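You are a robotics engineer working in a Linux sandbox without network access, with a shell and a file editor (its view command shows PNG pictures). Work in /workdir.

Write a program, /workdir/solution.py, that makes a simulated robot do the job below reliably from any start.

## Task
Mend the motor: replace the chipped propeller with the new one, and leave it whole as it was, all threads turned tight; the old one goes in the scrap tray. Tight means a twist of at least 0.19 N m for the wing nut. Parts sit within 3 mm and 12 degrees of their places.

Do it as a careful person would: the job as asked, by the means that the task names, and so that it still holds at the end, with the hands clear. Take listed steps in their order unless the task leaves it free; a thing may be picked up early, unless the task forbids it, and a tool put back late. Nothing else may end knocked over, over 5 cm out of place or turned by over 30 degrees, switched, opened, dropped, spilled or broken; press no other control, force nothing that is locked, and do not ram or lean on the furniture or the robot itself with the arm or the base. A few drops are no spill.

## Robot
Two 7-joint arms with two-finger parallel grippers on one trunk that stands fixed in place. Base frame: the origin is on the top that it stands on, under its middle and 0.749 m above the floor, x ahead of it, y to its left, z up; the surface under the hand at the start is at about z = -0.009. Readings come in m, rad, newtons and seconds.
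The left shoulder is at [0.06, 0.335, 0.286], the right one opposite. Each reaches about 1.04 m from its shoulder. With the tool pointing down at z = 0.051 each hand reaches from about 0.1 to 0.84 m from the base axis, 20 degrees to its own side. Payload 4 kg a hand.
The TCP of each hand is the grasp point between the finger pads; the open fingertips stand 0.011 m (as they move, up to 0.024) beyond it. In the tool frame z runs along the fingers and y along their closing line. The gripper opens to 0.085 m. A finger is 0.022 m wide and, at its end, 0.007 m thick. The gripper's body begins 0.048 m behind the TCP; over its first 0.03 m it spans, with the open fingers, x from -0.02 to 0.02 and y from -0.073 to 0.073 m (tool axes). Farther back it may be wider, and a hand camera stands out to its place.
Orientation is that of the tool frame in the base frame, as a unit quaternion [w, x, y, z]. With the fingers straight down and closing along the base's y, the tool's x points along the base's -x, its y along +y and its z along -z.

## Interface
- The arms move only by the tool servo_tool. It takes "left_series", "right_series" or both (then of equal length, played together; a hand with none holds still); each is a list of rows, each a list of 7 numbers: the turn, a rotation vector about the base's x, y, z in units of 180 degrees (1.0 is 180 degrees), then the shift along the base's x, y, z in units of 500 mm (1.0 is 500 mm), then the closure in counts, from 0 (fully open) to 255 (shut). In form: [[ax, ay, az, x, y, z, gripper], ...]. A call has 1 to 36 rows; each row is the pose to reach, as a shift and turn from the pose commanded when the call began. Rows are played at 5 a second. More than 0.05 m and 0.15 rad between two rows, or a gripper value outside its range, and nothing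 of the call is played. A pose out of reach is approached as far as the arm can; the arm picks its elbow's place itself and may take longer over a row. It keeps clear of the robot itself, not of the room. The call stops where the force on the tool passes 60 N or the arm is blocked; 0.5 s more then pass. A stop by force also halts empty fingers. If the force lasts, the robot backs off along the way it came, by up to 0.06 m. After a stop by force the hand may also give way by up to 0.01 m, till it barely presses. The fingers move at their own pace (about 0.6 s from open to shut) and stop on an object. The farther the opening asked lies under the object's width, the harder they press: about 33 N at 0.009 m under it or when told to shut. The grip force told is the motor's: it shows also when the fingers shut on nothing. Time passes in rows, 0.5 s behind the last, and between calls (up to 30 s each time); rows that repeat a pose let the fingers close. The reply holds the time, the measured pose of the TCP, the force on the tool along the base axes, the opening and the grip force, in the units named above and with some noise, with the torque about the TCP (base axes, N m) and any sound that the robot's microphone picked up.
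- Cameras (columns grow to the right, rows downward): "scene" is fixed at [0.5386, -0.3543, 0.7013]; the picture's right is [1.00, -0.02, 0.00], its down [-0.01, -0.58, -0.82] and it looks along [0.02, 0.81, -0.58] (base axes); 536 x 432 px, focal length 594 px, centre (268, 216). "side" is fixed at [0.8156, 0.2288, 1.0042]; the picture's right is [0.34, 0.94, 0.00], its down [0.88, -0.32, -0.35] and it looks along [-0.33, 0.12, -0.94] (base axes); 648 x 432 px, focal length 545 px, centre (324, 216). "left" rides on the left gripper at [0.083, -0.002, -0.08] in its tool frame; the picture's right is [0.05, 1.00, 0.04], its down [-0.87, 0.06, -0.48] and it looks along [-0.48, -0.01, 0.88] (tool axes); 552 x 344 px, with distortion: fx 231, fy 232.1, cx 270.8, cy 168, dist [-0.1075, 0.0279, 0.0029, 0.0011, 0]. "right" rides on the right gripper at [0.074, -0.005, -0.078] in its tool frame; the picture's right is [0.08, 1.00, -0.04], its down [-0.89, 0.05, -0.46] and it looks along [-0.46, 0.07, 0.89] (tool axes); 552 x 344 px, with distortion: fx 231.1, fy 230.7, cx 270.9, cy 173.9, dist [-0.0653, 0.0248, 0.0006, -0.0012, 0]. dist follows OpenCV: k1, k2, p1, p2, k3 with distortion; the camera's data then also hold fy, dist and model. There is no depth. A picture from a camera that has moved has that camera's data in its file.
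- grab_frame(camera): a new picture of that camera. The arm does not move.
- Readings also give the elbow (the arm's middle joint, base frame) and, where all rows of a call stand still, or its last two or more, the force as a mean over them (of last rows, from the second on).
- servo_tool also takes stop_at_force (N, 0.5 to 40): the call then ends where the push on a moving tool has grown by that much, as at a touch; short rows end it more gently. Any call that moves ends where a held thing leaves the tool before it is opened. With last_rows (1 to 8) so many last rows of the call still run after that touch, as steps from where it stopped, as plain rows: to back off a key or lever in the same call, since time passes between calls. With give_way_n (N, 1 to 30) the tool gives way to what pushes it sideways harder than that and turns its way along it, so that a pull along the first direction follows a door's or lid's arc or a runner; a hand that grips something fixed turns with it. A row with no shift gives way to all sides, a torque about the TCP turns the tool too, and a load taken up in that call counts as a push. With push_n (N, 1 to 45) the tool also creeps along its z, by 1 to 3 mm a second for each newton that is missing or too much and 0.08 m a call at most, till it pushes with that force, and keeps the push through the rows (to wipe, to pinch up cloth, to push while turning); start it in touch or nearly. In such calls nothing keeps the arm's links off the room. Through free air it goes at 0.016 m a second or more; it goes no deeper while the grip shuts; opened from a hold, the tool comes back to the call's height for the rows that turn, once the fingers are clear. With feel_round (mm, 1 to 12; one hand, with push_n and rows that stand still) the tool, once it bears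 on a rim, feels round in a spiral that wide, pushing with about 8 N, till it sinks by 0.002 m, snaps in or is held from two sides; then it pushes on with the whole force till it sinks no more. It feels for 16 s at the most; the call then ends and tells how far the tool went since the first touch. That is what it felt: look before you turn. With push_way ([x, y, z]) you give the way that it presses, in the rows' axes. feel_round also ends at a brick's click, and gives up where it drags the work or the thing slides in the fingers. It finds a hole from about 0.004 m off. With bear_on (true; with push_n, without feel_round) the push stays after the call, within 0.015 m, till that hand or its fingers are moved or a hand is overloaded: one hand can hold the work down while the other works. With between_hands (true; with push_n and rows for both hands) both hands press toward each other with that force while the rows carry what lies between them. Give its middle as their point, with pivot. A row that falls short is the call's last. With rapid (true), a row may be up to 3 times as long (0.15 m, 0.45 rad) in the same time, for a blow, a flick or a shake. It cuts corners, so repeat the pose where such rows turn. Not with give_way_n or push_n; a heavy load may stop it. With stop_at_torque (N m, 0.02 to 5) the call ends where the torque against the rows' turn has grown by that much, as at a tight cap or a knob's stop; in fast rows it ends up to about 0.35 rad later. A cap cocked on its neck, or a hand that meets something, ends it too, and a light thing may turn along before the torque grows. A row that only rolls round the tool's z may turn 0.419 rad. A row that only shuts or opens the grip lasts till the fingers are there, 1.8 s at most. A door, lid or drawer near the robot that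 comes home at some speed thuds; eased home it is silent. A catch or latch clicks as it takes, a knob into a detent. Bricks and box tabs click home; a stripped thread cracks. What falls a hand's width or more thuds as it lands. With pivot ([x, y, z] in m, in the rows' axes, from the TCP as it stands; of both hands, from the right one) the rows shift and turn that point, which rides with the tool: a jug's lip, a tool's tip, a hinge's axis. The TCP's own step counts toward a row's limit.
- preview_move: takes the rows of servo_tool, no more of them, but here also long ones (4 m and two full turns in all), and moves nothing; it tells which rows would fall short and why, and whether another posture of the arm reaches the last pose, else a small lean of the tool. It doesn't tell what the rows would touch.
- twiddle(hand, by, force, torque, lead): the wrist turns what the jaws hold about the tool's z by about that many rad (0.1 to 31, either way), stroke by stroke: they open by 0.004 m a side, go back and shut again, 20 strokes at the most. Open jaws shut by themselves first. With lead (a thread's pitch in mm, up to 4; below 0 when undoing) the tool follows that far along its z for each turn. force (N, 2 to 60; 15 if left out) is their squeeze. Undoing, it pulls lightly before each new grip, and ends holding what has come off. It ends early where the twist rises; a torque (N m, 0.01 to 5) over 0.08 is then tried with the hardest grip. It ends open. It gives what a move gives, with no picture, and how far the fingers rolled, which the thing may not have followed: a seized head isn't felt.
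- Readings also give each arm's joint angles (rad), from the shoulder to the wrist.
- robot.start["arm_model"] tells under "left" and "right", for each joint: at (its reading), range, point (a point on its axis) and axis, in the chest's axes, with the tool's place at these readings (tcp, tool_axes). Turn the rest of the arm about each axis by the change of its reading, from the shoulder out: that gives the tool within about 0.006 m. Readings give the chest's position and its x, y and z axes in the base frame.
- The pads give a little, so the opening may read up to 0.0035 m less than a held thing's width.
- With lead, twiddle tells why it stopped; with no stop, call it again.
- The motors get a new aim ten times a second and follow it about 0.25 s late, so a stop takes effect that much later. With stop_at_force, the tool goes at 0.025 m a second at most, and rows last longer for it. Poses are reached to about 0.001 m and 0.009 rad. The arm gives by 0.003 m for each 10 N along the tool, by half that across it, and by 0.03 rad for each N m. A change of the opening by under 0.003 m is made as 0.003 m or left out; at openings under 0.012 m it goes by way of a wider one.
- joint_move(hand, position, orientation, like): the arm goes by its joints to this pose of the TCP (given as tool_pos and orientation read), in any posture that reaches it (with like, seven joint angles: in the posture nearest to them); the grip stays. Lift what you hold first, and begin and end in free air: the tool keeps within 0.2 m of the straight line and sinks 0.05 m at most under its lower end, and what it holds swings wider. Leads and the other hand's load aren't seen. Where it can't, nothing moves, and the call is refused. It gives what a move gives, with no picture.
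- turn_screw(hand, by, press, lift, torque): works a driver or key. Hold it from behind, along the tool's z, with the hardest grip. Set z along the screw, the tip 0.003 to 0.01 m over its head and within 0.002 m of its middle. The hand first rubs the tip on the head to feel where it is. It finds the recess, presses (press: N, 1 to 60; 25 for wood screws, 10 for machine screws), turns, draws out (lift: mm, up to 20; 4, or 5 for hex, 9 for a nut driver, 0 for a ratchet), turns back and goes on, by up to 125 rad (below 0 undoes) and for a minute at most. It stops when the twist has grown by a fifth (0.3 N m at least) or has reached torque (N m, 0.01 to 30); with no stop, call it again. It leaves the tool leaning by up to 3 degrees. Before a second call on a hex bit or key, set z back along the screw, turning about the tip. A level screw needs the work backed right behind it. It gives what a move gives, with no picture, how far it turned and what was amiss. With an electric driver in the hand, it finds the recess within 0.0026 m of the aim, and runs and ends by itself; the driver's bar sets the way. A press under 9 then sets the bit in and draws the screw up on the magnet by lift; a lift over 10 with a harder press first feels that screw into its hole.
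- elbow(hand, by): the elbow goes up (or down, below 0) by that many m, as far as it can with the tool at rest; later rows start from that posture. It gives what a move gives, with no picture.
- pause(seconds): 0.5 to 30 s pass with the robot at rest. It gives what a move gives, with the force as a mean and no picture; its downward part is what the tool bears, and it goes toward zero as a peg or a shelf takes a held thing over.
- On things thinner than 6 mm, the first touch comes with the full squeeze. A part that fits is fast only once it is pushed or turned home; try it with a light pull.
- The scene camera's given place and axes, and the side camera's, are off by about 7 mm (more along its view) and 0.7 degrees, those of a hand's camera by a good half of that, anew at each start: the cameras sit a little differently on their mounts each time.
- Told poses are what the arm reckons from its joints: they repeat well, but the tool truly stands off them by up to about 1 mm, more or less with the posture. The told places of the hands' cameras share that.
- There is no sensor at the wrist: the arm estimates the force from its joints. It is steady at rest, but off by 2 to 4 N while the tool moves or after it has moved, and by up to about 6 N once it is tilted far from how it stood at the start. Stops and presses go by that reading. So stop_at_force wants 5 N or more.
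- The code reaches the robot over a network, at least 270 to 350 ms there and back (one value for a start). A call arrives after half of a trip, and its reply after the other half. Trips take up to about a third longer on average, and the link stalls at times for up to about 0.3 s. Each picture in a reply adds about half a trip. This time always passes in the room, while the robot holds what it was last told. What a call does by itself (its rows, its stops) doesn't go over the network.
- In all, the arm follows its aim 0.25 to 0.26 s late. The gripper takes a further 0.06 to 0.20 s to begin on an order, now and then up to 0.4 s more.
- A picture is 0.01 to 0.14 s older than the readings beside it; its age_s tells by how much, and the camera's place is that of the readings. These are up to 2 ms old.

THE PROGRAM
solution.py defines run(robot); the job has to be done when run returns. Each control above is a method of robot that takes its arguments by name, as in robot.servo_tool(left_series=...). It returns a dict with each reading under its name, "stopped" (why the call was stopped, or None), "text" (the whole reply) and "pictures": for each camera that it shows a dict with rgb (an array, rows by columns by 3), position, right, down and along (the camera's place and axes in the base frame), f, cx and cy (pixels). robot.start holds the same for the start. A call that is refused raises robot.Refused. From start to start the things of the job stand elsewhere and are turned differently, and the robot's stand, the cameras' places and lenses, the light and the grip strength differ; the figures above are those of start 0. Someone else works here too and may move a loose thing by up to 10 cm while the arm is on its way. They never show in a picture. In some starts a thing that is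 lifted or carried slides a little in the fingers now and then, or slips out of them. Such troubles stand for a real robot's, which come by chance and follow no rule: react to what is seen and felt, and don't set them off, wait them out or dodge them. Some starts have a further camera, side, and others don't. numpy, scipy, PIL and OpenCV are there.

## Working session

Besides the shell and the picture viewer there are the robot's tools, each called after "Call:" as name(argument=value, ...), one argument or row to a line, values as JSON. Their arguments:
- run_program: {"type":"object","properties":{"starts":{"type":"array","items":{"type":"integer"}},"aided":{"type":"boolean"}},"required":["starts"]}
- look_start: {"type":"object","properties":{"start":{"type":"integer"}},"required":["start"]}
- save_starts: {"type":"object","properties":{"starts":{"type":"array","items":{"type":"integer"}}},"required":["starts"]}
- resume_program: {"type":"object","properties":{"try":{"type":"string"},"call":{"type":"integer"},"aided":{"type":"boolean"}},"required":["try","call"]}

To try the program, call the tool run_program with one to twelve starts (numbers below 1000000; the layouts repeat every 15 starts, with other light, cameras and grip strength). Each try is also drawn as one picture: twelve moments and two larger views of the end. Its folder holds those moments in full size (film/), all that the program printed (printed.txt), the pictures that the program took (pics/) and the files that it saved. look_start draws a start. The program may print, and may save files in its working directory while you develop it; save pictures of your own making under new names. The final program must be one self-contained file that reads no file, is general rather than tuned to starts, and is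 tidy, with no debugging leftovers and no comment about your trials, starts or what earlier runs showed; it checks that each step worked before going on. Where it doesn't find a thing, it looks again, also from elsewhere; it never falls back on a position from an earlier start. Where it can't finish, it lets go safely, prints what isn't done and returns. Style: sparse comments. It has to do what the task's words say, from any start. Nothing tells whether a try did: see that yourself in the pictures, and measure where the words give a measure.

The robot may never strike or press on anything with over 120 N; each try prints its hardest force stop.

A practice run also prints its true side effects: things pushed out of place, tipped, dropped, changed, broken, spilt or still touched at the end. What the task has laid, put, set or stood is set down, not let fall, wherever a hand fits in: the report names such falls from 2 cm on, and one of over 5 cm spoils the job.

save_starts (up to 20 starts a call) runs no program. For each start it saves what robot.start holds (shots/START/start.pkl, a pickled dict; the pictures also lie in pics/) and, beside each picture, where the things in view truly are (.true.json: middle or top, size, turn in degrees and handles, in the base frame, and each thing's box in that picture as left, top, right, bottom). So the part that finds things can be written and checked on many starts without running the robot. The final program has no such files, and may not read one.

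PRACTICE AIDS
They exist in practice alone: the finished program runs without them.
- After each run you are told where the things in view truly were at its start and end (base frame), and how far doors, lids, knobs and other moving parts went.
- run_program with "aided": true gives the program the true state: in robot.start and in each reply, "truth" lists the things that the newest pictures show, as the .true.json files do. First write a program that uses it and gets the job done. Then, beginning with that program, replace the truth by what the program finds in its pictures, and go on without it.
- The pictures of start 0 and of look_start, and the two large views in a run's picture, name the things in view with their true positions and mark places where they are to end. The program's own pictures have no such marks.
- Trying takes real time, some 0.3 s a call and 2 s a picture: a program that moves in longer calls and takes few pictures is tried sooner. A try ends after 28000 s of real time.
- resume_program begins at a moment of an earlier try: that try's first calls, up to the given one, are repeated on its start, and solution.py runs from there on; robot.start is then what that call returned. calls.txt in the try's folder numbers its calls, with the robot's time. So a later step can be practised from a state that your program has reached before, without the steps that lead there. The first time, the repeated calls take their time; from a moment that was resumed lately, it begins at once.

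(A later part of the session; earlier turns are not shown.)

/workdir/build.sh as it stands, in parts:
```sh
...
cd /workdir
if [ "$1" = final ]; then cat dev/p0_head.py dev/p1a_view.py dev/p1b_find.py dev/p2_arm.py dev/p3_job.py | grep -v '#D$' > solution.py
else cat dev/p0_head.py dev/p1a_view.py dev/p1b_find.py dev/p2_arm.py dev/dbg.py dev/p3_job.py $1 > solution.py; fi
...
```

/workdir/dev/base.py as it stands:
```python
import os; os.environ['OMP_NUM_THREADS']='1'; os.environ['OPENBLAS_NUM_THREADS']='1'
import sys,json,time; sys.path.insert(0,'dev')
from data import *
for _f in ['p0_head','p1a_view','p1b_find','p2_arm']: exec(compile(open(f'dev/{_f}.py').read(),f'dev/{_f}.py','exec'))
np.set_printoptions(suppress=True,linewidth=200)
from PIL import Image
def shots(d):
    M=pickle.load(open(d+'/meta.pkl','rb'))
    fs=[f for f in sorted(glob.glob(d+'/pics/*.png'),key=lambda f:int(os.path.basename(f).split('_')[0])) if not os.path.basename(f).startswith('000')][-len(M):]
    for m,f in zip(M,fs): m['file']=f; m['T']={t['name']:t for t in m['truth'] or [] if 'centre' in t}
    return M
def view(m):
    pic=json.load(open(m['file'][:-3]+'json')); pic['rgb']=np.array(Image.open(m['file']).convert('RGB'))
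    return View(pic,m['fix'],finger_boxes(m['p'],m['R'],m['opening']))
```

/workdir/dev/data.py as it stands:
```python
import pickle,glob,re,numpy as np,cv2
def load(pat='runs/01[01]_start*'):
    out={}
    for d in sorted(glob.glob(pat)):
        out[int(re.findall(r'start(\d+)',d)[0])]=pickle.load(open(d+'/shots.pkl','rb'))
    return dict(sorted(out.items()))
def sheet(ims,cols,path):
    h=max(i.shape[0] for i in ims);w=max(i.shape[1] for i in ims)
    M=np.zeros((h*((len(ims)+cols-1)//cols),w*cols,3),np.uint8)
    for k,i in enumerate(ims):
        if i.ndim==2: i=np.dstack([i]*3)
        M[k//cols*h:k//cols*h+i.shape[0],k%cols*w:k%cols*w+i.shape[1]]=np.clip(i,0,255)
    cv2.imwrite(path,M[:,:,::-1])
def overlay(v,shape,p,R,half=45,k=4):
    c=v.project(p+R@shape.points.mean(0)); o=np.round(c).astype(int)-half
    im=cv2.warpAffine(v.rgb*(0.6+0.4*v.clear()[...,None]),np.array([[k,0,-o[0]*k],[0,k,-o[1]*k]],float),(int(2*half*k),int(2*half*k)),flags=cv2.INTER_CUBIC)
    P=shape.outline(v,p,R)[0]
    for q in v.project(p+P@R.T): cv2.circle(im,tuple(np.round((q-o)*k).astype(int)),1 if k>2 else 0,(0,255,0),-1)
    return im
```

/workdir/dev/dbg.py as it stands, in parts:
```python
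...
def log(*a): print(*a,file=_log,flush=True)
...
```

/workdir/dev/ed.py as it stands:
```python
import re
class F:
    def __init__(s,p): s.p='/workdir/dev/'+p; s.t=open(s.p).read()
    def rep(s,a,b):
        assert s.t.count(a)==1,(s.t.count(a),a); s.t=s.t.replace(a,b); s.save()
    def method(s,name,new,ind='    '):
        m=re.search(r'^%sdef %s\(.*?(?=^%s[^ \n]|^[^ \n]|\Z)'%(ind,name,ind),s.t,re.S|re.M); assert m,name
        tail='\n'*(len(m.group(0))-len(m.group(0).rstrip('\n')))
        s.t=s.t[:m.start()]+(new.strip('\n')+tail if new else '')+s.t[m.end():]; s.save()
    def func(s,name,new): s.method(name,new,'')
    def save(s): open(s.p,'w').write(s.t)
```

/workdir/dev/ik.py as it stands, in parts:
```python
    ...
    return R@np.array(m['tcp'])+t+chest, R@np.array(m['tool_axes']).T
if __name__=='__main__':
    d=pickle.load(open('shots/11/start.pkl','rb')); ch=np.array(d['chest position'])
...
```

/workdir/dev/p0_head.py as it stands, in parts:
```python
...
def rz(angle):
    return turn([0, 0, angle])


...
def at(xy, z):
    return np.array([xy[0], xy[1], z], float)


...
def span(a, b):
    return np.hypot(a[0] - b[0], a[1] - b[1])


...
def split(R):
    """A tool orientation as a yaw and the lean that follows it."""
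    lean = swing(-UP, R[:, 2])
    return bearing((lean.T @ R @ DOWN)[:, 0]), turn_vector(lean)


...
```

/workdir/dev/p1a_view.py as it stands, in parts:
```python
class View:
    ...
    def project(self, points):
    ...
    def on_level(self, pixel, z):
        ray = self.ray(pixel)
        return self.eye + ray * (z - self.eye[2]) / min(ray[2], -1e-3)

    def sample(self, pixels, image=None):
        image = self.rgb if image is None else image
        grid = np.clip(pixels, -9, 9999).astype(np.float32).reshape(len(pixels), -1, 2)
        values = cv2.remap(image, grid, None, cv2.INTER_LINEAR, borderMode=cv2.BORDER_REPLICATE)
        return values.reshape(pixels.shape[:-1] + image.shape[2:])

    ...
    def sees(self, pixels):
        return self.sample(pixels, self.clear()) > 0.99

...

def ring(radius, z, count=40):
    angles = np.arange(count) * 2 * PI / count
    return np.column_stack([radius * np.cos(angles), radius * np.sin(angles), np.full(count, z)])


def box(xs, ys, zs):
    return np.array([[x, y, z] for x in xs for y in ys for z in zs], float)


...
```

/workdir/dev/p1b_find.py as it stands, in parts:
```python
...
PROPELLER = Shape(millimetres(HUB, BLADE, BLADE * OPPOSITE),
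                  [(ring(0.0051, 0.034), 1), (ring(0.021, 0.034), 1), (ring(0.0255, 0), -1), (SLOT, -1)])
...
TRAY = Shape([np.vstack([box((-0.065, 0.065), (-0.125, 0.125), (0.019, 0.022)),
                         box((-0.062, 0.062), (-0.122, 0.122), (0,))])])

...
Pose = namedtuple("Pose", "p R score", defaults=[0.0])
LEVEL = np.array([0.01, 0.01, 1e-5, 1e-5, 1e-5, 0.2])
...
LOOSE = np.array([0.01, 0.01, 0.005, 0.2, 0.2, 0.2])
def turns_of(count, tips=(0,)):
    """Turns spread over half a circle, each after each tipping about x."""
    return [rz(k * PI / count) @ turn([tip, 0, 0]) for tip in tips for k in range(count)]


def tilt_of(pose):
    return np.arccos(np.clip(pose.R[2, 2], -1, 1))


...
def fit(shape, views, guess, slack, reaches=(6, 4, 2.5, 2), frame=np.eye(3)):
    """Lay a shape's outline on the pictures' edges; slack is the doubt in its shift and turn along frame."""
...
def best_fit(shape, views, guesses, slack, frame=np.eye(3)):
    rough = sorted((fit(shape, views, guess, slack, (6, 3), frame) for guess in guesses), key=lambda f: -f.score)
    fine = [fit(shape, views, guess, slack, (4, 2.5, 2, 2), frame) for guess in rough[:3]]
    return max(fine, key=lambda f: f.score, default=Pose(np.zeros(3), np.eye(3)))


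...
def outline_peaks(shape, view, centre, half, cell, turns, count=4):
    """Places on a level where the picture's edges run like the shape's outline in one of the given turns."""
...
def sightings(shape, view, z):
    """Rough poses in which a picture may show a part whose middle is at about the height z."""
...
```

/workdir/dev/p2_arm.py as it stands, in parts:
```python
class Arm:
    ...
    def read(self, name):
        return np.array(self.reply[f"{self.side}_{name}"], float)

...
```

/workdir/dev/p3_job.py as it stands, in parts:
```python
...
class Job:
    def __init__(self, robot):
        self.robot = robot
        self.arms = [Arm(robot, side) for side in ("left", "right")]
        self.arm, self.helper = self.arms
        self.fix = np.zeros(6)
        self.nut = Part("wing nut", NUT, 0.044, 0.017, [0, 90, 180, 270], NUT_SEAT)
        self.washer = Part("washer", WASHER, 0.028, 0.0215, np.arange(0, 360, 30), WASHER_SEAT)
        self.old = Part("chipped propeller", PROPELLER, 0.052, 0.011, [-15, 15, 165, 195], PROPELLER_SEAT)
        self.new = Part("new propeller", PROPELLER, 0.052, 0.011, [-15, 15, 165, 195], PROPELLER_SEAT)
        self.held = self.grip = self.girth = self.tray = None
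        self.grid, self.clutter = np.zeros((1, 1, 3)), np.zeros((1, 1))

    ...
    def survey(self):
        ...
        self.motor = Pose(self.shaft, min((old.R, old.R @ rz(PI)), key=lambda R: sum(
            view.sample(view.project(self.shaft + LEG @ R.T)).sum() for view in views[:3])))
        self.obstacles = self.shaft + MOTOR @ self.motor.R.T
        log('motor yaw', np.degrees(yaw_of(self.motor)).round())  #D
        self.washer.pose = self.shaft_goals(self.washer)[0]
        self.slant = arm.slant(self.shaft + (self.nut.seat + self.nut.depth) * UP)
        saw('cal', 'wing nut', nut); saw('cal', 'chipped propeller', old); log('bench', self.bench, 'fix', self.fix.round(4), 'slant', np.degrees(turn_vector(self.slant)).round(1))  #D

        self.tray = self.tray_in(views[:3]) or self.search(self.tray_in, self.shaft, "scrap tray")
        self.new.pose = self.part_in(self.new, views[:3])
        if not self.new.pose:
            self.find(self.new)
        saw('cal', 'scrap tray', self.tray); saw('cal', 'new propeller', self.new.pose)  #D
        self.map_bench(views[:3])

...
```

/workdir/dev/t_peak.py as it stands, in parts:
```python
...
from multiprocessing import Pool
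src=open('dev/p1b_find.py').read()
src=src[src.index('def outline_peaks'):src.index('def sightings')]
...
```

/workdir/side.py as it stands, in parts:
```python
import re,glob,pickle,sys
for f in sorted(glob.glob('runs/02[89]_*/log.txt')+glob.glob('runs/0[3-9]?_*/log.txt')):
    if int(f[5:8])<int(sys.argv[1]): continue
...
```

View /workdir/v/m.png

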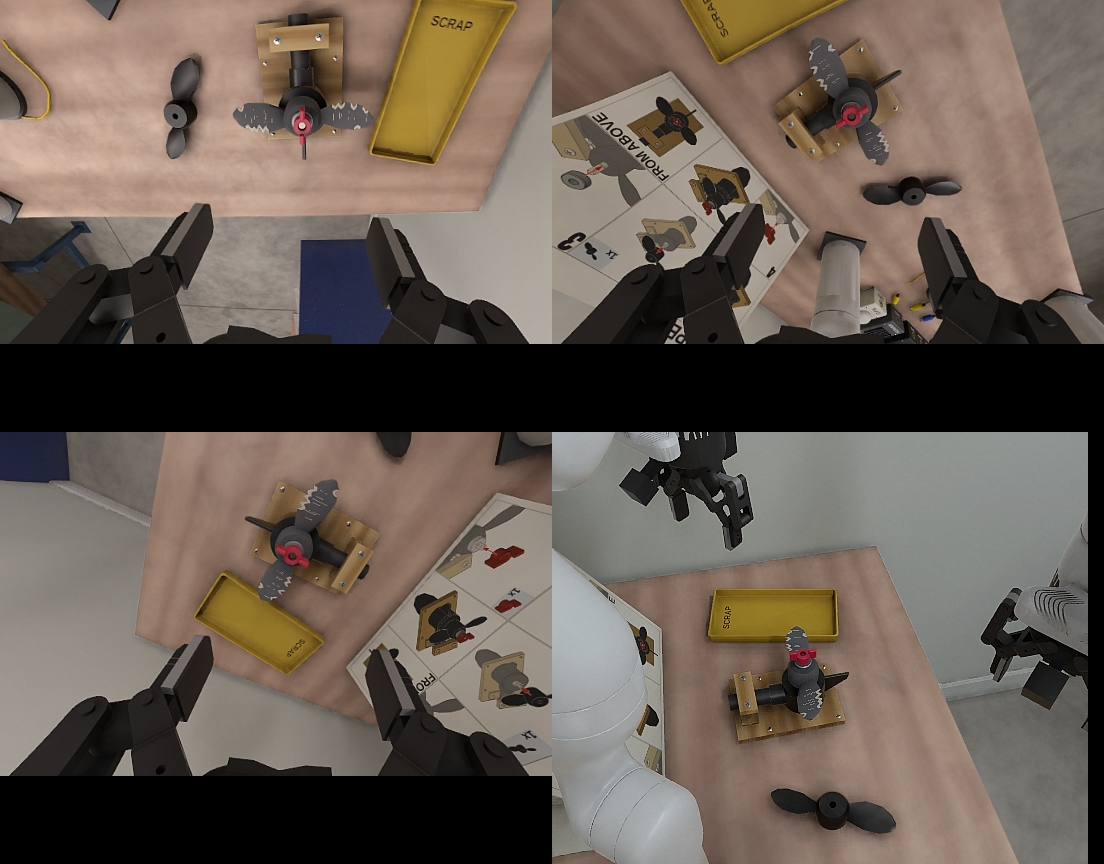

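```bash
cd /workdir && cat > dev/t_tray.py <<'EOF'
from base import *
from multiprocessing import Pool
def survey(d):
    M=shots(d); late=next((m for m in M if m['bench'] is not None),None)
    if M[0]['bench'] is not None or not late: return None
    k=M.index(late) if False else next(i for i,m in enumerate(M) if m['bench'] is not None)
    V=[]
    for m in M[k-8:k-5]: m['fix']=late['fix']; V.append(view(m))
    T={}
    for m in M[k-8:k-5]:
        for t in m['truth'] or []: T[t['name']]=t
    return V,T,late
def one(d):
    try: r=survey(d)
    except Exception as e: return None
    if not r: return None
    V,T,late=r
    if 'scrap tray' not in T: return None
    t=T['scrap tray']; tp=np.array(t.get('centre') or t['top']); z=late['bench']+0.02
    peaks=[p for v in V for p in outline_peaks(TRAY,v,at(v.eye,z),0.42,0.004,turns_of(45),3)]
    out=[]
    for p in peaks:
        f=best_fit(TRAY,V,[Pose(at(p.p,z-0.009),p.R)],LEVEL)
        pts=f.p+box(np.linspace(-0.045,0.045,4),np.linspace(-0.1,0.1,8),(-0.007,))@f.R.T
        c=np.vstack([v.sample(v.project(pts))[v.sees(v.project(pts))] for v in V])
        c=np.median(c,0) if len(c) else np.zeros(3)
        out.append((span(f.p,tp),f.score,np.log((min(c[0],c[1])+12)/(c[2]+12)),c))
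    return d,out
if __name__=='__main__':
    R=[r for r in Pool(8).map(one,[d for d in sorted(glob.glob('runs/0*')) if os.path.exists(d+'/meta.pkl')]) if r]
    pickle.dump(R,open('/tmp/w/tray.pkl','wb'))
    print(len(R))
    tr=[max([o for o in out if o[0]<0.01],key=lambda o:o[1],default=None) for d,out in R]
    print('missing',[d for (d,_),t in zip(R,tr) if not t])
    print('true score',np.sort([t[1] for t in tr if t])[:10].round(2),'yellow',np.sort([t[2] for t in tr if t])[[0,1,2,3,4,5,6,7,8,9,-1]].round(2))
    fa=[(o[1],o[2],o[0],d) for d,out in R for o in out if o[0]>0.01]
    print('false top'); [print('  %.2f y %.2f d %.3f %s'%f) for f in sorted(set(fa),reverse=True)[:14]]
    print('false yellow'); [print('  %.2f y %.2f d %.3f %s'%f) for f in sorted(set(f for f in fa if f[1]>0.5),reverse=True)[:10]]
EOF
time python3 dev/t_tray.py
```

```text
136
missing []
true score [0.35 0.45 0.47 0.47 0.52 0.52 0.53 0.53 0.53 0.53] yellow [0.74 0.75 0.8  0.82 0.83 0.84 0.85 0.85 0.88 0.89 2.25]
false top
  0.58 y 1.14 d 0.038 runs/049_start367
  0.57 y 0.09 d 0.231 runs/046_start330
  0.57 y 0.07 d 0.322 runs/054_start387
  0.56 y 0.08 d 0.294 runs/054_start389
  0.55 y 0.07 d 0.288 runs/046_start330
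  0.55 y 0.07 d 0.293 runs/054_start389
  0.55 y 1.75 d 0.025 runs/016_start3
  0.55 y 0.06 d 0.286 runs/017_start15
  0.54 y 0.17 d 0.287 runs/036_start300
  0.54 y 1.08 d 0.039 runs/036_start307
  0.54 y 0.02 d 0.283 runs/022_start5
  0.54 y 0.08 d 0.232 runs/016_start3
  0.54 y 0.26 d 0.308 runs/036_start304
  0.53 y 0.05 d 0.278 runs/018_start40
false yellow
  0.58 y 1.14 d 0.038 runs/049_start367
  0.55 y 1.75 d 0.025 runs/016_start3
  0.54 y 1.08 d 0.039 runs/036_start307
  0.50 y 0.54 d 0.234 runs/018_start33
  0.49 y 0.54 d 0.234 runs/019_start33
  0.48 y 1.73 d 0.037 runs/017_start22
  0.47 y 1.69 d 0.040 runs/016_start7
  0.46 y 0.56 d 0.315 runs/047_start347
  0.45 y 0.97 d 0.066 runs/037_start313
  0.44 y 1.05 d 0.040 runs/027_start112
real	1m16.618s
user	2m27.159s
sys	0m2.771s
```

```bash
cd /workdir/dev && cat > _e.py <<'EOF'
from ed import F
F('p1a_view.py').rep('''def ring(radius''','''def yellowness(rgb):
    return np.log((rgb[..., 1] + 12) / (rgb[..., 2] + 12))


def ring(radius''')
F('p1b_find.py').rep('''(-0.122, 0.122), (0,))])])''','''(-0.122, 0.122), (0,))])], tint=yellowness)''')
EOF
python3 _e.py; cd ..; time python3 dev/t_tray.py
```

```text
136
missing []
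true score [0.35 0.44 0.47 0.47 0.48 0.52 0.52 0.52 0.53 0.53] yellow [0.74 0.75 0.8  0.82 0.83 0.84 0.85 0.85 0.88 0.89 2.25]
false top
  0.57 y 1.14 d 0.038 runs/049_start367
  0.54 y 1.75 d 0.025 runs/016_start3
  0.52 y 1.08 d 0.039 runs/036_start307
  0.47 y 1.73 d 0.037 runs/017_start22
  0.46 y 1.69 d 0.040 runs/016_start7
  0.44 y 0.98 d 0.066 runs/037_start313
  0.43 y 1.05 d 0.039 runs/027_start112
  0.43 y 1.70 d 0.040 runs/022_start7
  0.40 y 1.20 d 0.036 runs/037_start315
  0.33 y 0.94 d 0.085 runs/023_start109
  0.31 y 0.79 d 0.106 runs/054_start379
  0.31 y 0.78 d 0.085 runs/037_start313
  0.31 y 0.81 d 0.085 runs/017_start19
  0.31 y 0.32 d 0.208 runs/054_start384
false yellow
  0.57 y 1.14 d 0.038 runs/049_start367
  0.54 y 1.75 d 0.025 runs/016_start3
  0.52 y 1.08 d 0.039 runs/036_start307
  0.47 y 1.73 d 0.037 runs/017_start22
  0.46 y 1.69 d 0.040 runs/016_start7
  0.44 y 0.98 d 0.066 runs/037_start313
  0.43 y 1.05 d 0.039 runs/027_start112
  0.43 y 1.70 d 0.040 runs/022_start7
  0.40 y 1.20 d 0.036 runs/037_start315
  0.33 y 0.94 d 0.085 runs/023_start109
real	1m16.286s
user	2m26.654s
sys	0m2.999s
```

```bash
cd /workdir && python3 - <<'EOF'
import pickle,numpy as np
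R=pickle.load(open('/tmp/w/tray.pkl','rb'))
rows=[]
for d,out in R:
    t=max([o for o in out if o[0]<0.01],key=lambda o:o[1]); f=max([o for o in out if o[0]>=0.01],key=lambda o:o[1],default=(0,0))
    rows.append((t[1]-f[1],t[1],f[1],f[0],t[0],sum(o[0]<0.01 for o in out),d))
for r in sorted(rows)[:12]: print('%.2f true %.2f false %.2f d %.3f  err %.3f n %d %s'%r)
print(sorted(rows,key=lambda r:r[1])[:3])
print(np.bincount([r[5] for r in rows]))
EOF
```

```text
0.04 true 0.58 false 0.54 d 0.025  err 0.005 n 2 runs/016_start3
0.08 true 0.35 false 0.27 d 0.022  err 0.001 n 2 runs/046_start333
0.11 true 0.54 false 0.43 d 0.040  err 0.001 n 2 runs/022_start7
0.12 true 0.58 false 0.46 d 0.040  err 0.001 n 2 runs/016_start7
0.13 true 0.65 false 0.52 d 0.039  err 0.001 n 2 runs/036_start307
0.14 true 0.61 false 0.47 d 0.037  err 0.004 n 2 runs/017_start22
0.16 true 0.59 false 0.43 d 0.039  err 0.000 n 2 runs/027_start112
0.17 true 0.74 false 0.57 d 0.038  err 0.002 n 2 runs/049_start367
0.19 true 0.59 false 0.40 d 0.036  err 0.001 n 2 runs/037_start315
0.21 true 0.47 false 0.27 d 0.127  err 0.003 n 3 runs/049_start365
0.21 true 0.47 false 0.25 d 0.206  err 0.005 n 3 runs/036_start309
0.23 true 0.53 false 0.30 d 0.127  err 0.004 n 2 runs/054_start387
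[(np.float64(0.07540184232828406), np.float64(0.34574050318455046), np.float64(0.2703386608562664), np.float64(0.02196632697855969), np.float64(0.001458493797647168), np.int64(2), 'runs/046_start333'), (np.float64(0.25125307376573075), np.float64(0.44183522045033446), np.float64(0.19058214668460371), np.float64(0.27900950251853923), np.float64(0.0053671170369500604), np.int64(3), 'runs/046_start332'), (np.float64(0.2134525334006923), np.float64(0.46535760643237944), np.float64(0.25190507303168713), np.float64(0.20562654258356353), np.float64(0.004817218636368966), np.int64(3), 'runs/036_start309')]
[  0   0  29 107]
```

```bash
cd /workdir && cat > dev/t_tray2.py <<'EOF'
from t_tray import *
import re
def chk(d):
    try: M=shots(d)
    except Exception: return []
    out=[]
    for l in open(d+'/log.txt'):
        m=re.match(r'tray scrap tray #(\d+) \[([^\]]*)\] yaw (\S+) tilt \S+ score (\S+) ERR \[([^\]]*)\]',l)
        if not m: continue
        s=M[int(m.group(1))]; v=view(s); t=s['T'].get('chipped propeller')
        if t:
            h=Pose(np.array(t['centre']),rz(np.radians(t['yaw'])))
            v.fingers+=[h.p+1.1*PROPELLER.points[p]@h.R.T for p in PROPELLER.pieces]
        e=np.array(m.group(5).split(),float)
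        g=Pose(np.array(m.group(2).split(),float),rz(np.radians(float(m.group(3)))))
        f=fit(TRAY,[v],g,LEVEL)
        out.append((f.score,float(m.group(4)),np.hypot(*e[:2]),span(f.p,g.p)*1e3,d))
    return out
def prop(d):
    try: r=survey(d)
    except Exception as e: return None
    if not r: return None
    V,T,late=r
    if 'new propeller' not in T: return None
    tp=np.array(T['new propeller']['centre']); z=late['bench']+0.02
    G=[Pose(v.on_level(v.project(g.p),z+up),g.R) for v in V for g in sightings(PROPELLER,v,z) for up in (0,0.014)]
    G=[g for g in G if span(g.p,late['shaft'])>0.04]
    a=best_fit(PROPELLER,V,[g for g in G if span(g.p,tp)<0.02],LOOSE); b=best_fit(PROPELLER,V,[g for g in G if span(g.p,tp)>=0.02],LOOSE)
    c=best_fit(PROPELLER,V,[g for g in G if span(g.p,tp)<0.02 and g.R[2,2]*a.R[2,2]<0],LOOSE)
    return a.score,b.score,c.score,span(a.p,tp)*1e3,span(b.p,tp)*1e3,np.degrees(tilt_of(a)),T['new propeller']['tilt'],d
if __name__=='__main__':
    D=[d for d in sorted(glob.glob('runs/0*')) if os.path.exists(d+'/meta.pkl') and os.path.exists(d+'/log.txt')]
    R=sum(Pool(8).map(chk,D),[])
    print(len(R))
    for r in sorted(R)[:14]: print('%.2f was %.2f err %.0f moved %.0f %s'%r)
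    print('wrong');  [print('%.2f was %.2f err %.0f moved %.0f %s'%r) for r in sorted(R) if r[2]>10]
    R=[r for r in Pool(8).map(prop,D[-110:]) if r]; print(len(R))
    fmt='true %.2f false %.2f flipped %.2f err %.1f falsed %.0f tilt %.0f/%s %s'
    for key in (lambda r:r[0],lambda r:-r[1],lambda r:r[0]-r[2]):
        for r in sorted(R,key=key)[:4]: print(fmt%r)
        print()
EOF
time python3 dev/t_tray2.py
```

```text
86
0.01 was 0.04 err 356 moved 0 runs/054_start387
0.02 was 0.04 err 356 moved 1 runs/054_start387
0.05 was 0.06 err 344 moved 6 runs/030_start115
0.07 was 0.10 err 327 moved 1 runs/054_start387
0.08 was 0.16 err 367 moved 6 runs/054_start387
0.09 was 0.14 err 310 moved 1 runs/030_start115
0.28 was 0.39 err 3 moved 1 runs/027_start112
0.28 was 0.21 err 2 moved 1 runs/030_start115
0.30 was 0.17 err 16 moved 2 runs/034_start115
0.32 was 0.51 err 0 moved 2 runs/036_start310
0.34 was 0.48 err 2 moved 1 runs/029_start120
0.34 was 0.15 err 14 moved 11 runs/030_start115
0.36 was 0.33 err 1 moved 2 runs/018_start35
0.38 was 0.39 err 4 moved 0 runs/054_start386
wrong
0.01 was 0.04 err 356 moved 0 runs/054_start387
0.02 was 0.04 err 356 moved 1 runs/054_start387
0.05 was 0.06 err 344 moved 6 runs/030_start115
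0.07 was 0.10 err 327 moved 1 runs/054_start387
0.08 was 0.16 err 367 moved 6 runs/054_start387
0.09 was 0.14 err 310 moved 1 runs/030_start115
0.30 was 0.17 err 16 moved 2 runs/034_start115
0.34 was 0.15 err 14 moved 11 runs/030_start115
0.42 was 0.05 err 14 moved 10 runs/044_start314
0.63 was 0.11 err 25 moved 22 runs/037_start321
96
true 0.39 false 0.38 flipped 0.22 err 4.6 falsed 3 tilt 1/0 runs/023_start111
true 0.64 false 0.30 flipped 0.39 err 1.1 falsed 14 tilt 1/0 runs/036_start301
true 0.65 false 0.35 flipped 0.41 err 3.8 falsed 12 tilt 1/0 runs/054_start389
true 0.68 false 0.32 flipped 0.42 err 1.9 falsed 246 tilt 0/0 runs/054_start385

true 0.85 false 0.50 flipped 0.51 err 1.3 falsed 2 tilt 0/0 runs/047_start346
true 0.80 false 0.49 flipped 0.45 err 1.7 falsed 5 tilt 0/0 runs/027_start251
true 0.83 false 0.48 flipped 0.45 err 1.4 falsed 4 tilt 0/0 runs/046_start341
true 0.83 false 0.48 flipped 0.50 err 0.2 falsed 4 tilt 1/0 runs/036_start308

true 0.39 false 0.38 flipped 0.22 err 4.6 falsed 3 tilt 1/0 runs/023_start111
true 0.65 false 0.35 flipped 0.41 err 3.8 falsed 12 tilt 1/0 runs/054_start389
true 0.68 false 0.35 flipped 0.44 err 2.3 falsed 187 tilt 1/0 runs/037_start321
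true 0.75 false 0.32 flipped 0.50 err 1.5 falsed 265 tilt 1/0 runs/047_start348

real	3m22.208s
user	6m24.814s
sys	0m4.201s
```

```bash
cd /workdir && for s in 378 380 382 389; do echo "== $s"; grep "^nut wing\|twist\|turned\|closed" runs/054_start$s/log.txt | tail -n 19 | sed 's/err \[[^]]*\] //; s/lean \[[^]]*\]//; s/  */ /g; s/stopped in row \([0-9]*\).*/STOP \1/' | cut -c1-150; done
```

```text
== 378
 twist 0.02
nut wing nut #56 [0.4998 0.3696 0.1189] yaw 142.1 tilt 0.0 score 0.80 ERR [-0.2 -0.4 -0.1] yaw 0.1 tilt 0
 closed t=548.4 p [0.4997 0.3695 0.1356] yaw -127.8 roll 0.82 F [-1.1 0.6 1. ] Mz -0.07 open 0.044 
 turned t=553.8 p [0.4996 0.3704 0.1354] yaw 148.4 roll -0.64 F [-1.6 2.7 2.2] Mz -0.36 open 0.044 STOP 16
 turned t=555.5 p [0.4997 0.3704 0.1353] yaw 143.9 roll -0.74 F [-3.2 4.3 1.1] Mz 0.12 open 0.044 
 twist 0.28
nut wing nut #57 [0.4998 0.37 0.1179] yaw 54.3 tilt 0.0 score 0.78 ERR [-0.2 -0. -0.1] yaw 0.3 tilt 0
 closed t=560.6 p [0.5006 0.3695 0.1355] yaw 144.7 roll -0.71 F [-0.7 2.3 0.3] Mz 0.03 open 0.044 
 turned t=562.3 p [0.5005 0.3694 0.1355] yaw 139.7 roll -0.81 F [0.3 1.4 0.6] Mz 0.38 open 0.044 
 twist 0.42
nut wing nut #58 [0.4999 0.37 0.1181] yaw 49.7 tilt 0.0 score 0.78 ERR [-0.1 -0. 0.1] yaw 0.7 tilt 0
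 closed t=568.0 p [0.5005 0.3695 0.1354] yaw 140.2 roll -0.79 F [0.2 2.2 0.5] Mz -0.04 open 0.044 
 turned t=569.7 p [0.5005 0.3694 0.1354] yaw 135.0 roll -0.89 F [-0.8 2.5 0.4] Mz 0.29 open 0.044 
 twist 0.28
nut wing nut #59 [0.4999 0.3698 0.1182] yaw 44.0 tilt 0.0 score 0.78 ERR [-0.1 -0.2 0.2] yaw 0.0 tilt 0
 closed t=575.3 p [0.5005 0.3694 0.1354] yaw 134.5 roll -0.89 F [-0.6 2.6 0.7] Mz 0.01 open 0.044 
 turned t=577.1 p [0.5002 0.3698 0.1355] yaw 129.9 roll -0.99 F [0.1 1.4 0.1] Mz 0.68 open 0.044 
 twist 0.71
nut wing nut #60 [0.4997 0.3698 0.1183] yaw 42.7 tilt 0.0 score 0.76 ERR [-0.3 -0.2 0.3] yaw -0.3 tilt 0
== 380
nut wing nut #59 [0.4673 0.4458 0.1215] yaw 15.4 tilt 0.0 score 0.78 ERR [ 0.3 -0.2 0.5] yaw -0.6 tilt 0
 closed t=526.6 p [0.4669 0.447 0.1389] yaw -74.5 roll 1.56 F [-2.3 0.7 -0.4] Mz -0.12 open 0.0439 
 turned t=529.6 p [0.4677 0.445 0.1379] yaw 105.2 roll -1.57 F [-2.7 -4.8 -1.2] Mz -0.14 open 0.0439 
 twist 0.03
nut wing nut #60 [0.4673 0.4458 0.121 ] yaw 15.0 tilt 0.0 score 0.77 ERR [ 0.3 -0.2 1. ] yaw -1.0 tilt 0
 closed t=537.1 p [0.4672 0.4466 0.1382] yaw -75.0 roll 1.56 F [-2.7 0.7 -0.5] Mz -0.23 open 0.0439 
 turned t=540.1 p [0.4676 0.4466 0.138 ] yaw -108.3 roll 0.97 F [-1.7 1.1 -1.9] Mz -0.09 open 0.0439 STOP 8
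 turned t=541.8 p [0.4676 0.4466 0.138 ] yaw -114.2 roll 0.87 F [-0.1 2.7 -1.6] Mz -0.01 open 0.0439 
 twist 0.09
nut wing nut #61 [0.4675 0.4458 0.1206] yaw 156.5 tilt 0.0 score 0.76 ERR [ 0.5 -0.2 0.6] yaw -0.5 tilt 0
 closed t=547.0 p [0.4671 0.4459 0.1379] yaw -113.7 roll 0.88 F [-1.3 1.2 -1.9] Mz 0.04 open 0.0439 
 turned t=553.0 p [0.4672 0.4463 0.1372] yaw 106.0 roll -1.57 F [-1.3 0.8 -1.1] Mz -0.1 open 0.0439 
 twist 0.04
nut wing nut #62 [0.4676 0.4459 0.1204] yaw 15.4 tilt 0.0 score 0.77 ERR [ 0.6 -0.1 0.4] yaw -0.6 tilt 0
 closed t=560.6 p [0.4673 0.4458 0.137 ] yaw -74.9 roll 1.56 F [-3.1 0.1 0.2] Mz -0.09 open 0.0439 
 turned t=567.7 p [0.467 0.4463 0.1363] yaw 146.9 roll -0.86 F [-2. 0.7 -0.7] Mz -0.32 open 0.0439 STOP 26
 turned t=569.3 p [0.467 0.4463 0.1363] yaw 142.1 roll -0.96 F [-1.2 0.6 0. ] Mz 0.28 open 0.0439 
 twist 0.36
nut wing nut #63 [0.467 0.4463 0.1192] yaw 53.5 tilt 0.0 score 0.74 ERR [0. 0.3 0.2] yaw 0.5 tilt 0
== 382
 twist 0.15
nut wing nut #55 [0.4681 0.3838 0.1195] yaw 7.6 tilt 0.0 score 0.84 ERR [ 0.1 -0.2 -0.5] yaw -0.4 tilt 0
 closed t=538.3 p [0.4684 0.3832 0.1373] yaw -82.7 roll 1.57 F [ 3. -0.4 -0.5] Mz -0.1 open 0.0439 
 turned t=545.0 p [0.4674 0.385 0.1368] yaw 133.8 roll -0.94 F [-0.5 0.6 -0.5] Mz -0.23 open 0.0439 STOP 27
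 turned t=546.6 p [0.4674 0.3851 0.1368] yaw 129.1 roll -1.04 F [1. 2. 1.7] Mz 0.22 open 0.0439 
 twist 0.24
nut wing nut #56 [0.4684 0.3843 0.1188] yaw 39.1 tilt 0.0 score 0.74 ERR [ 0.4 0.3 -0.2] yaw 0.1 tilt 0
 closed t=552.0 p [0.4682 0.384 0.1359] yaw 129.4 roll -1.02 F [ 3.5 1.3 -0.7] Mz -0.12 open 0.0439 
 turned t=553.7 p [0.4682 0.384 0.1359] yaw 124.5 roll -1.12 F [ 3.3 1.1 -0.5] Mz 0.34 open 0.0439 
 twist 0.4
nut wing nut #57 [0.4683 0.3843 0.1188] yaw 33.8 tilt 0.0 score 0.79 ERR [ 0.3 0.3 -0.2] yaw -0.2 tilt 0
 closed t=559.0 p [0.4679 0.3843 0.1361] yaw 123.9 roll -1.11 F [ 1.8 1.3 -0.1] Mz -0.09 open 0.0439 
 turned t=560.7 p [0.4679 0.3845 0.1361] yaw 119.5 roll -1.21 F [ 3.6 1. -1.1] Mz 0.46 open 0.0439 
 twist 0.55
nut wing nut #58 [0.4682 0.384 0.1192] yaw 30.0 tilt 0.0 score 0.81 ERR [ 0.2 -0. 0.2] yaw -0.0 tilt 0
 closed t=565.8 p [0.4684 0.3835 0.1367] yaw 120.3 roll -1.18 F [ 2.5 -0.9 -0.5] Mz -0.09 open 0.0439 
 turned t=567.5 p [0.4673 0.385 0.1365] yaw 116.0 roll -1.28 F [ 1.2 1.3 -0.9] Mz 0.57 open 0.0445 
 twist 0.72
nut wing nut #59 [0.4681 0.3839 0.1192] yaw 30.1 tilt 0.0 score 0.81 ERR [ 0.1 -0.1 0.2] yaw 0.1 tilt 0
== 389
nut wing nut #59 [0.5235 0.3981 0.119 ] yaw 8.6 tilt 0.0 score 0.78 ERR [ 0.5 0.1 -0. ] yaw -0.4 tilt 0
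 closed t=526.8 p [0.5234 0.3977 0.1357] yaw -81.5 roll 1.57 F [-5. 0.7 1.2] Mz -0.02 open 0.044 
 turned t=537.8 p [0.5235 0.3986 0.1348] yaw 98.3 roll -1.57 F [-3.9 1.5 -0.1] Mz 0.13 open 0.044 
 twist 0.05
nut wing nut #60 [0.5233 0.3979 0.1185] yaw 8.5 tilt 0.0 score 0.80 ERR [ 0.3 -0.1 0.5] yaw -0.5 tilt 0
 closed t=545.5 p [0.5234 0.3976 0.1353] yaw -81.6 roll 1.57 F [-1.7 0.3 0.9] Mz -0.18 open 0.044 
 turned t=546.9 p [0.5233 0.3976 0.1353] yaw -90.2 roll 1.42 F [-3.5 -0.3 0.3] Mz -0.04 open 0.044 STOP 3
 turned t=548.5 p [0.5233 0.3976 0.1352] yaw -95.7 roll 1.32 F [-3.4 0.4 0. ] Mz 0.03 open 0.044 
 twist 0.0
nut wing nut #61 [0.5231 0.3981 0.1181] yaw 174.2 tilt 0.0 score 0.72 ERR [0.1 0.1 0.1] yaw -0.8 tilt 0
 closed t=553.7 p [0.5233 0.3976 0.1353] yaw -95.7 roll 1.32 F [-3.4 0.6 0. ] Mz 0.03 open 0.044 
 turned t=562.9 p [0.5236 0.3989 0.1347] yaw 98.4 roll -1.57 F [-4.1 1.8 0.6] Mz 0.09 open 0.044 
 twist 0.07
nut wing nut #62 [0.5236 0.3978 0.1173] yaw 8.2 tilt 0.0 score 0.79 ERR [ 0.6 -0.2 0.3] yaw -0.8 tilt 0
 closed t=570.5 p [0.5234 0.3979 0.1346] yaw -81.8 roll 1.57 F [-3.3 1.2 -1.5] Mz 0.13 open 0.044 
 turned t=576.9 p [0.5236 0.398 0.1341] yaw 131.9 roll -0.98 F [-4.1 0.3 -0.6] Mz -0.14 open 0.044 STOP 27
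 turned t=578.5 p [0.5234 0.3983 0.134 ] yaw 127.5 roll -1.08 F [-2.7 0.8 0.2] Mz 0.57 open 0.0444 
 twist 0.6
nut wing nut #63 [0.5233 0.3981 0.1166] yaw 42.9 tilt 0.0 score 0.72 ERR [ 0.3 0.1 -0.4] yaw -1.1 tilt 0
```

```bash
cd /workdir && cat > tw.py <<'EOF'
import glob,re,sys
for f in sorted(glob.glob('runs/0*/log.txt')):
    if int(f[5:8])<int(sys.argv[1]): continue
    L=open(f).read().split('\n'); seq=[]; yaw=None; tw=None
    for l in L:
        m=re.match(r'nut wing nut .*?\] yaw (\S+)',l)
        if m:
            y=float(m.group(1))
            if tw is not None and yaw is not None: seq.append((tw,(yaw-y+45)%180-45)); tw=None
            yaw=y
        m=re.match(r'\s+twist (\S+)',l)
        if m: tw=float(m.group(1))
    if seq: print(f.split('/')[1],' '.join('%.2f/%.1f'%s for s in seq[-5:]),'end %.0f'%(yaw%180),'CRACK' if any('crack' in l for l in L) else '')
EOF
python3 tw.py 22
```

```text
023_start100 -0.02/0.1 0.21/120.8 0.27/4.9 0.31/5.3 0.62/2.8 end 57 
023_start101 -0.02/0.0 0.08/18.7 0.00/-18.8 -0.12/-0.7 0.74/132.5 end 33 
023_start102 0.00/-0.9 0.00/0.3 0.07/-0.1 0.02/0.4 0.40/133.0 end 60 
023_start103 -0.03/-0.1 -0.08/0.5 0.32/127.7 0.27/5.0 0.57/0.9 end 52 
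023_start104 0.01/5.8 0.00/-28.0 0.07/127.8 0.25/6.2 0.73/-0.2 end 55 
023_start105 0.08/0.5 0.12/0.4 0.03/21.6 0.01/-23.3 0.81/134.5 end 56 
023_start106 0.00/-0.3 -0.05/-0.2 0.29/124.2 0.27/5.1 0.53/4.1 end 43 
023_start107 -0.07/-0.6 0.05/1.1 0.23/117.6 0.30/5.6 0.39/5.0 end 69 
023_start108 0.00/-0.2 0.00/0.6 -0.12/-0.8 0.15/130.8 0.59/3.1 end 52 
023_start109 -0.07/0.0 0.03/0.4 0.27/126.5 0.28/5.1 0.66/2.1 end 52 
023_start110 0.09/0.4 0.03/0.3 0.06/-0.6 0.08/123.2 0.43/6.0 end 67 
027_start111 0.01/-44.9 -0.05/-0.9 0.33/125.4 0.32/5.2 0.45/5.1 end 164 
027_start112 -0.07/-0.3 -0.04/0.1 0.01/-0.2 0.09/0.3 0.44/133.8 end 54 
027_start113 0.11/19.4 0.29/79.6 0.29/4.8 0.15/5.5 0.80/0.3 end 42 
027_start114 0.00/0.4 0.05/-0.3 0.08/-0.1 0.33/132.3 0.78/1.2 end 47 
027_start126 0.05/0.1 -0.01/-0.2 -0.11/-0.1 0.21/125.3 0.39/5.3 end 168 
027_start191 0.11/-0.2 0.05/-0.1 0.00/0.2 0.35/131.7 0.50/1.9 end 32 
027_start221 -0.03/-0.4 0.04/0.1 -0.03/61.1 -0.07/118.8 0.58/132.8 end 33 
027_start251 -0.02/-1.0 0.24/122.9 0.25/5.1 0.26/4.8 0.44/2.8 end 31 
027_start29 0.07/0.3 0.05/-0.4 0.09/-0.1 0.30/-32.1 0.77/1.2 end 39 
028_start0 0.30/0.0 0.34/0.2 0.25/0.0 0.23/-0.2 0.18/-0.2 end 46 
028_start3 0.39/0.0 0.23/-0.1 0.28/0.1 0.17/0.0 0.21/0.1 end 44 
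028_start5 0.26/84.7 0.15/0.8 0.27/0.0 0.10/0.1 0.09/0.2 end 52 
029_start120 0.01/-0.6 -0.05/0.2 0.04/44.8 0.36/86.8 0.76/1.6 end 57 
036_start300 0.00/-0.5 0.30/124.5 0.31/4.9 0.58/4.6 0.68/0.2 end 56 
036_start301 0.02/-0.4 0.26/123.6 0.30/5.5 0.46/5.1 0.90/0.3 end 42 
036_start302 0.02/0.0 -0.03/0.2 0.03/-0.6 0.45/134.4 0.73/0.2 end 64 
036_start303 0.01/-0.2 0.30/124.7 0.35/5.1 0.50/4.0 0.70/0.0 end 52 
036_start304 0.00/0.3 0.32/-42.3 0.34/4.9 0.32/4.9 0.68/0.9 end 37 
036_start305 0.02/5.3 0.04/15.9 0.05/-22.5 0.05/59.2 0.74/75.4 end 62 
036_start306 0.02/-0.3 0.21/121.6 0.31/5.0 0.37/5.3 0.68/1.7 end 165 
036_start307 -0.03/-0.3 0.01/0.0 -0.04/0.3 0.09/-0.9 0.48/133.6 end 54 
036_start308 0.02/-0.4 -0.03/-0.3 0.04/0.1 0.32/132.3 0.78/1.1 end 58 
036_start309 -0.05/-0.2 0.05/0.3 0.23/126.9 0.33/5.0 0.83/2.3 end 46 
036_start310 0.11/0.3 0.00/-1.2 0.17/130.1 0.50/3.6 0.85/0.2 end 58 
036_start311 -0.01/0.1 0.00/-0.2 0.02/0.2 0.40/131.7 0.68/1.0 end 33 
037_start321 -0.05/-0.5 0.04/0.2 0.02/-0.3 0.35/28.1 0.73/0.0 end 91 
054_start378 0.02/43.0 0.28/87.8 0.42/4.6 0.28/5.7 0.71/1.3 end 43 
054_start379 -0.07/0.9 0.02/-0.7 0.38/-40.4 0.44/4.2 0.71/0.3 end 42 
054_start380 0.02/-5.5 0.03/0.4 0.09/38.5 0.04/-38.9 0.36/-38.1 end 54 
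054_start381 -0.01/0.5 0.30/18.8 0.37/5.0 0.40/4.2 0.58/0.0 end 91 
054_start382 0.15/0.3 0.24/-31.5 0.40/5.3 0.55/3.8 0.72/-0.1 end 30 
054_start383 -0.08/0.2 0.08/-0.4 -0.04/0.6 0.42/-21.4 0.54/0.0 end 32 
054_start384 0.16/-10.5 0.03/10.0 -0.03/35.5 0.31/99.4 0.61/-0.2 end 46 
054_start385 -0.01/0.0 0.35/134.3 0.31/5.0 0.51/4.4 0.62/0.4 end 47 
054_start386 0.02/0.0 -0.05/-0.2 0.04/0.0 0.32/67.1 0.62/3.1 end 95 
054_start388 0.03/-0.3 0.00/0.5 0.36/-43.6 0.28/4.5 0.61/0.7 end 44 
054_start389 -0.02/-1.6 0.05/0.1 0.00/14.3 0.07/-14.0 0.60/-34.7 end 43 
```

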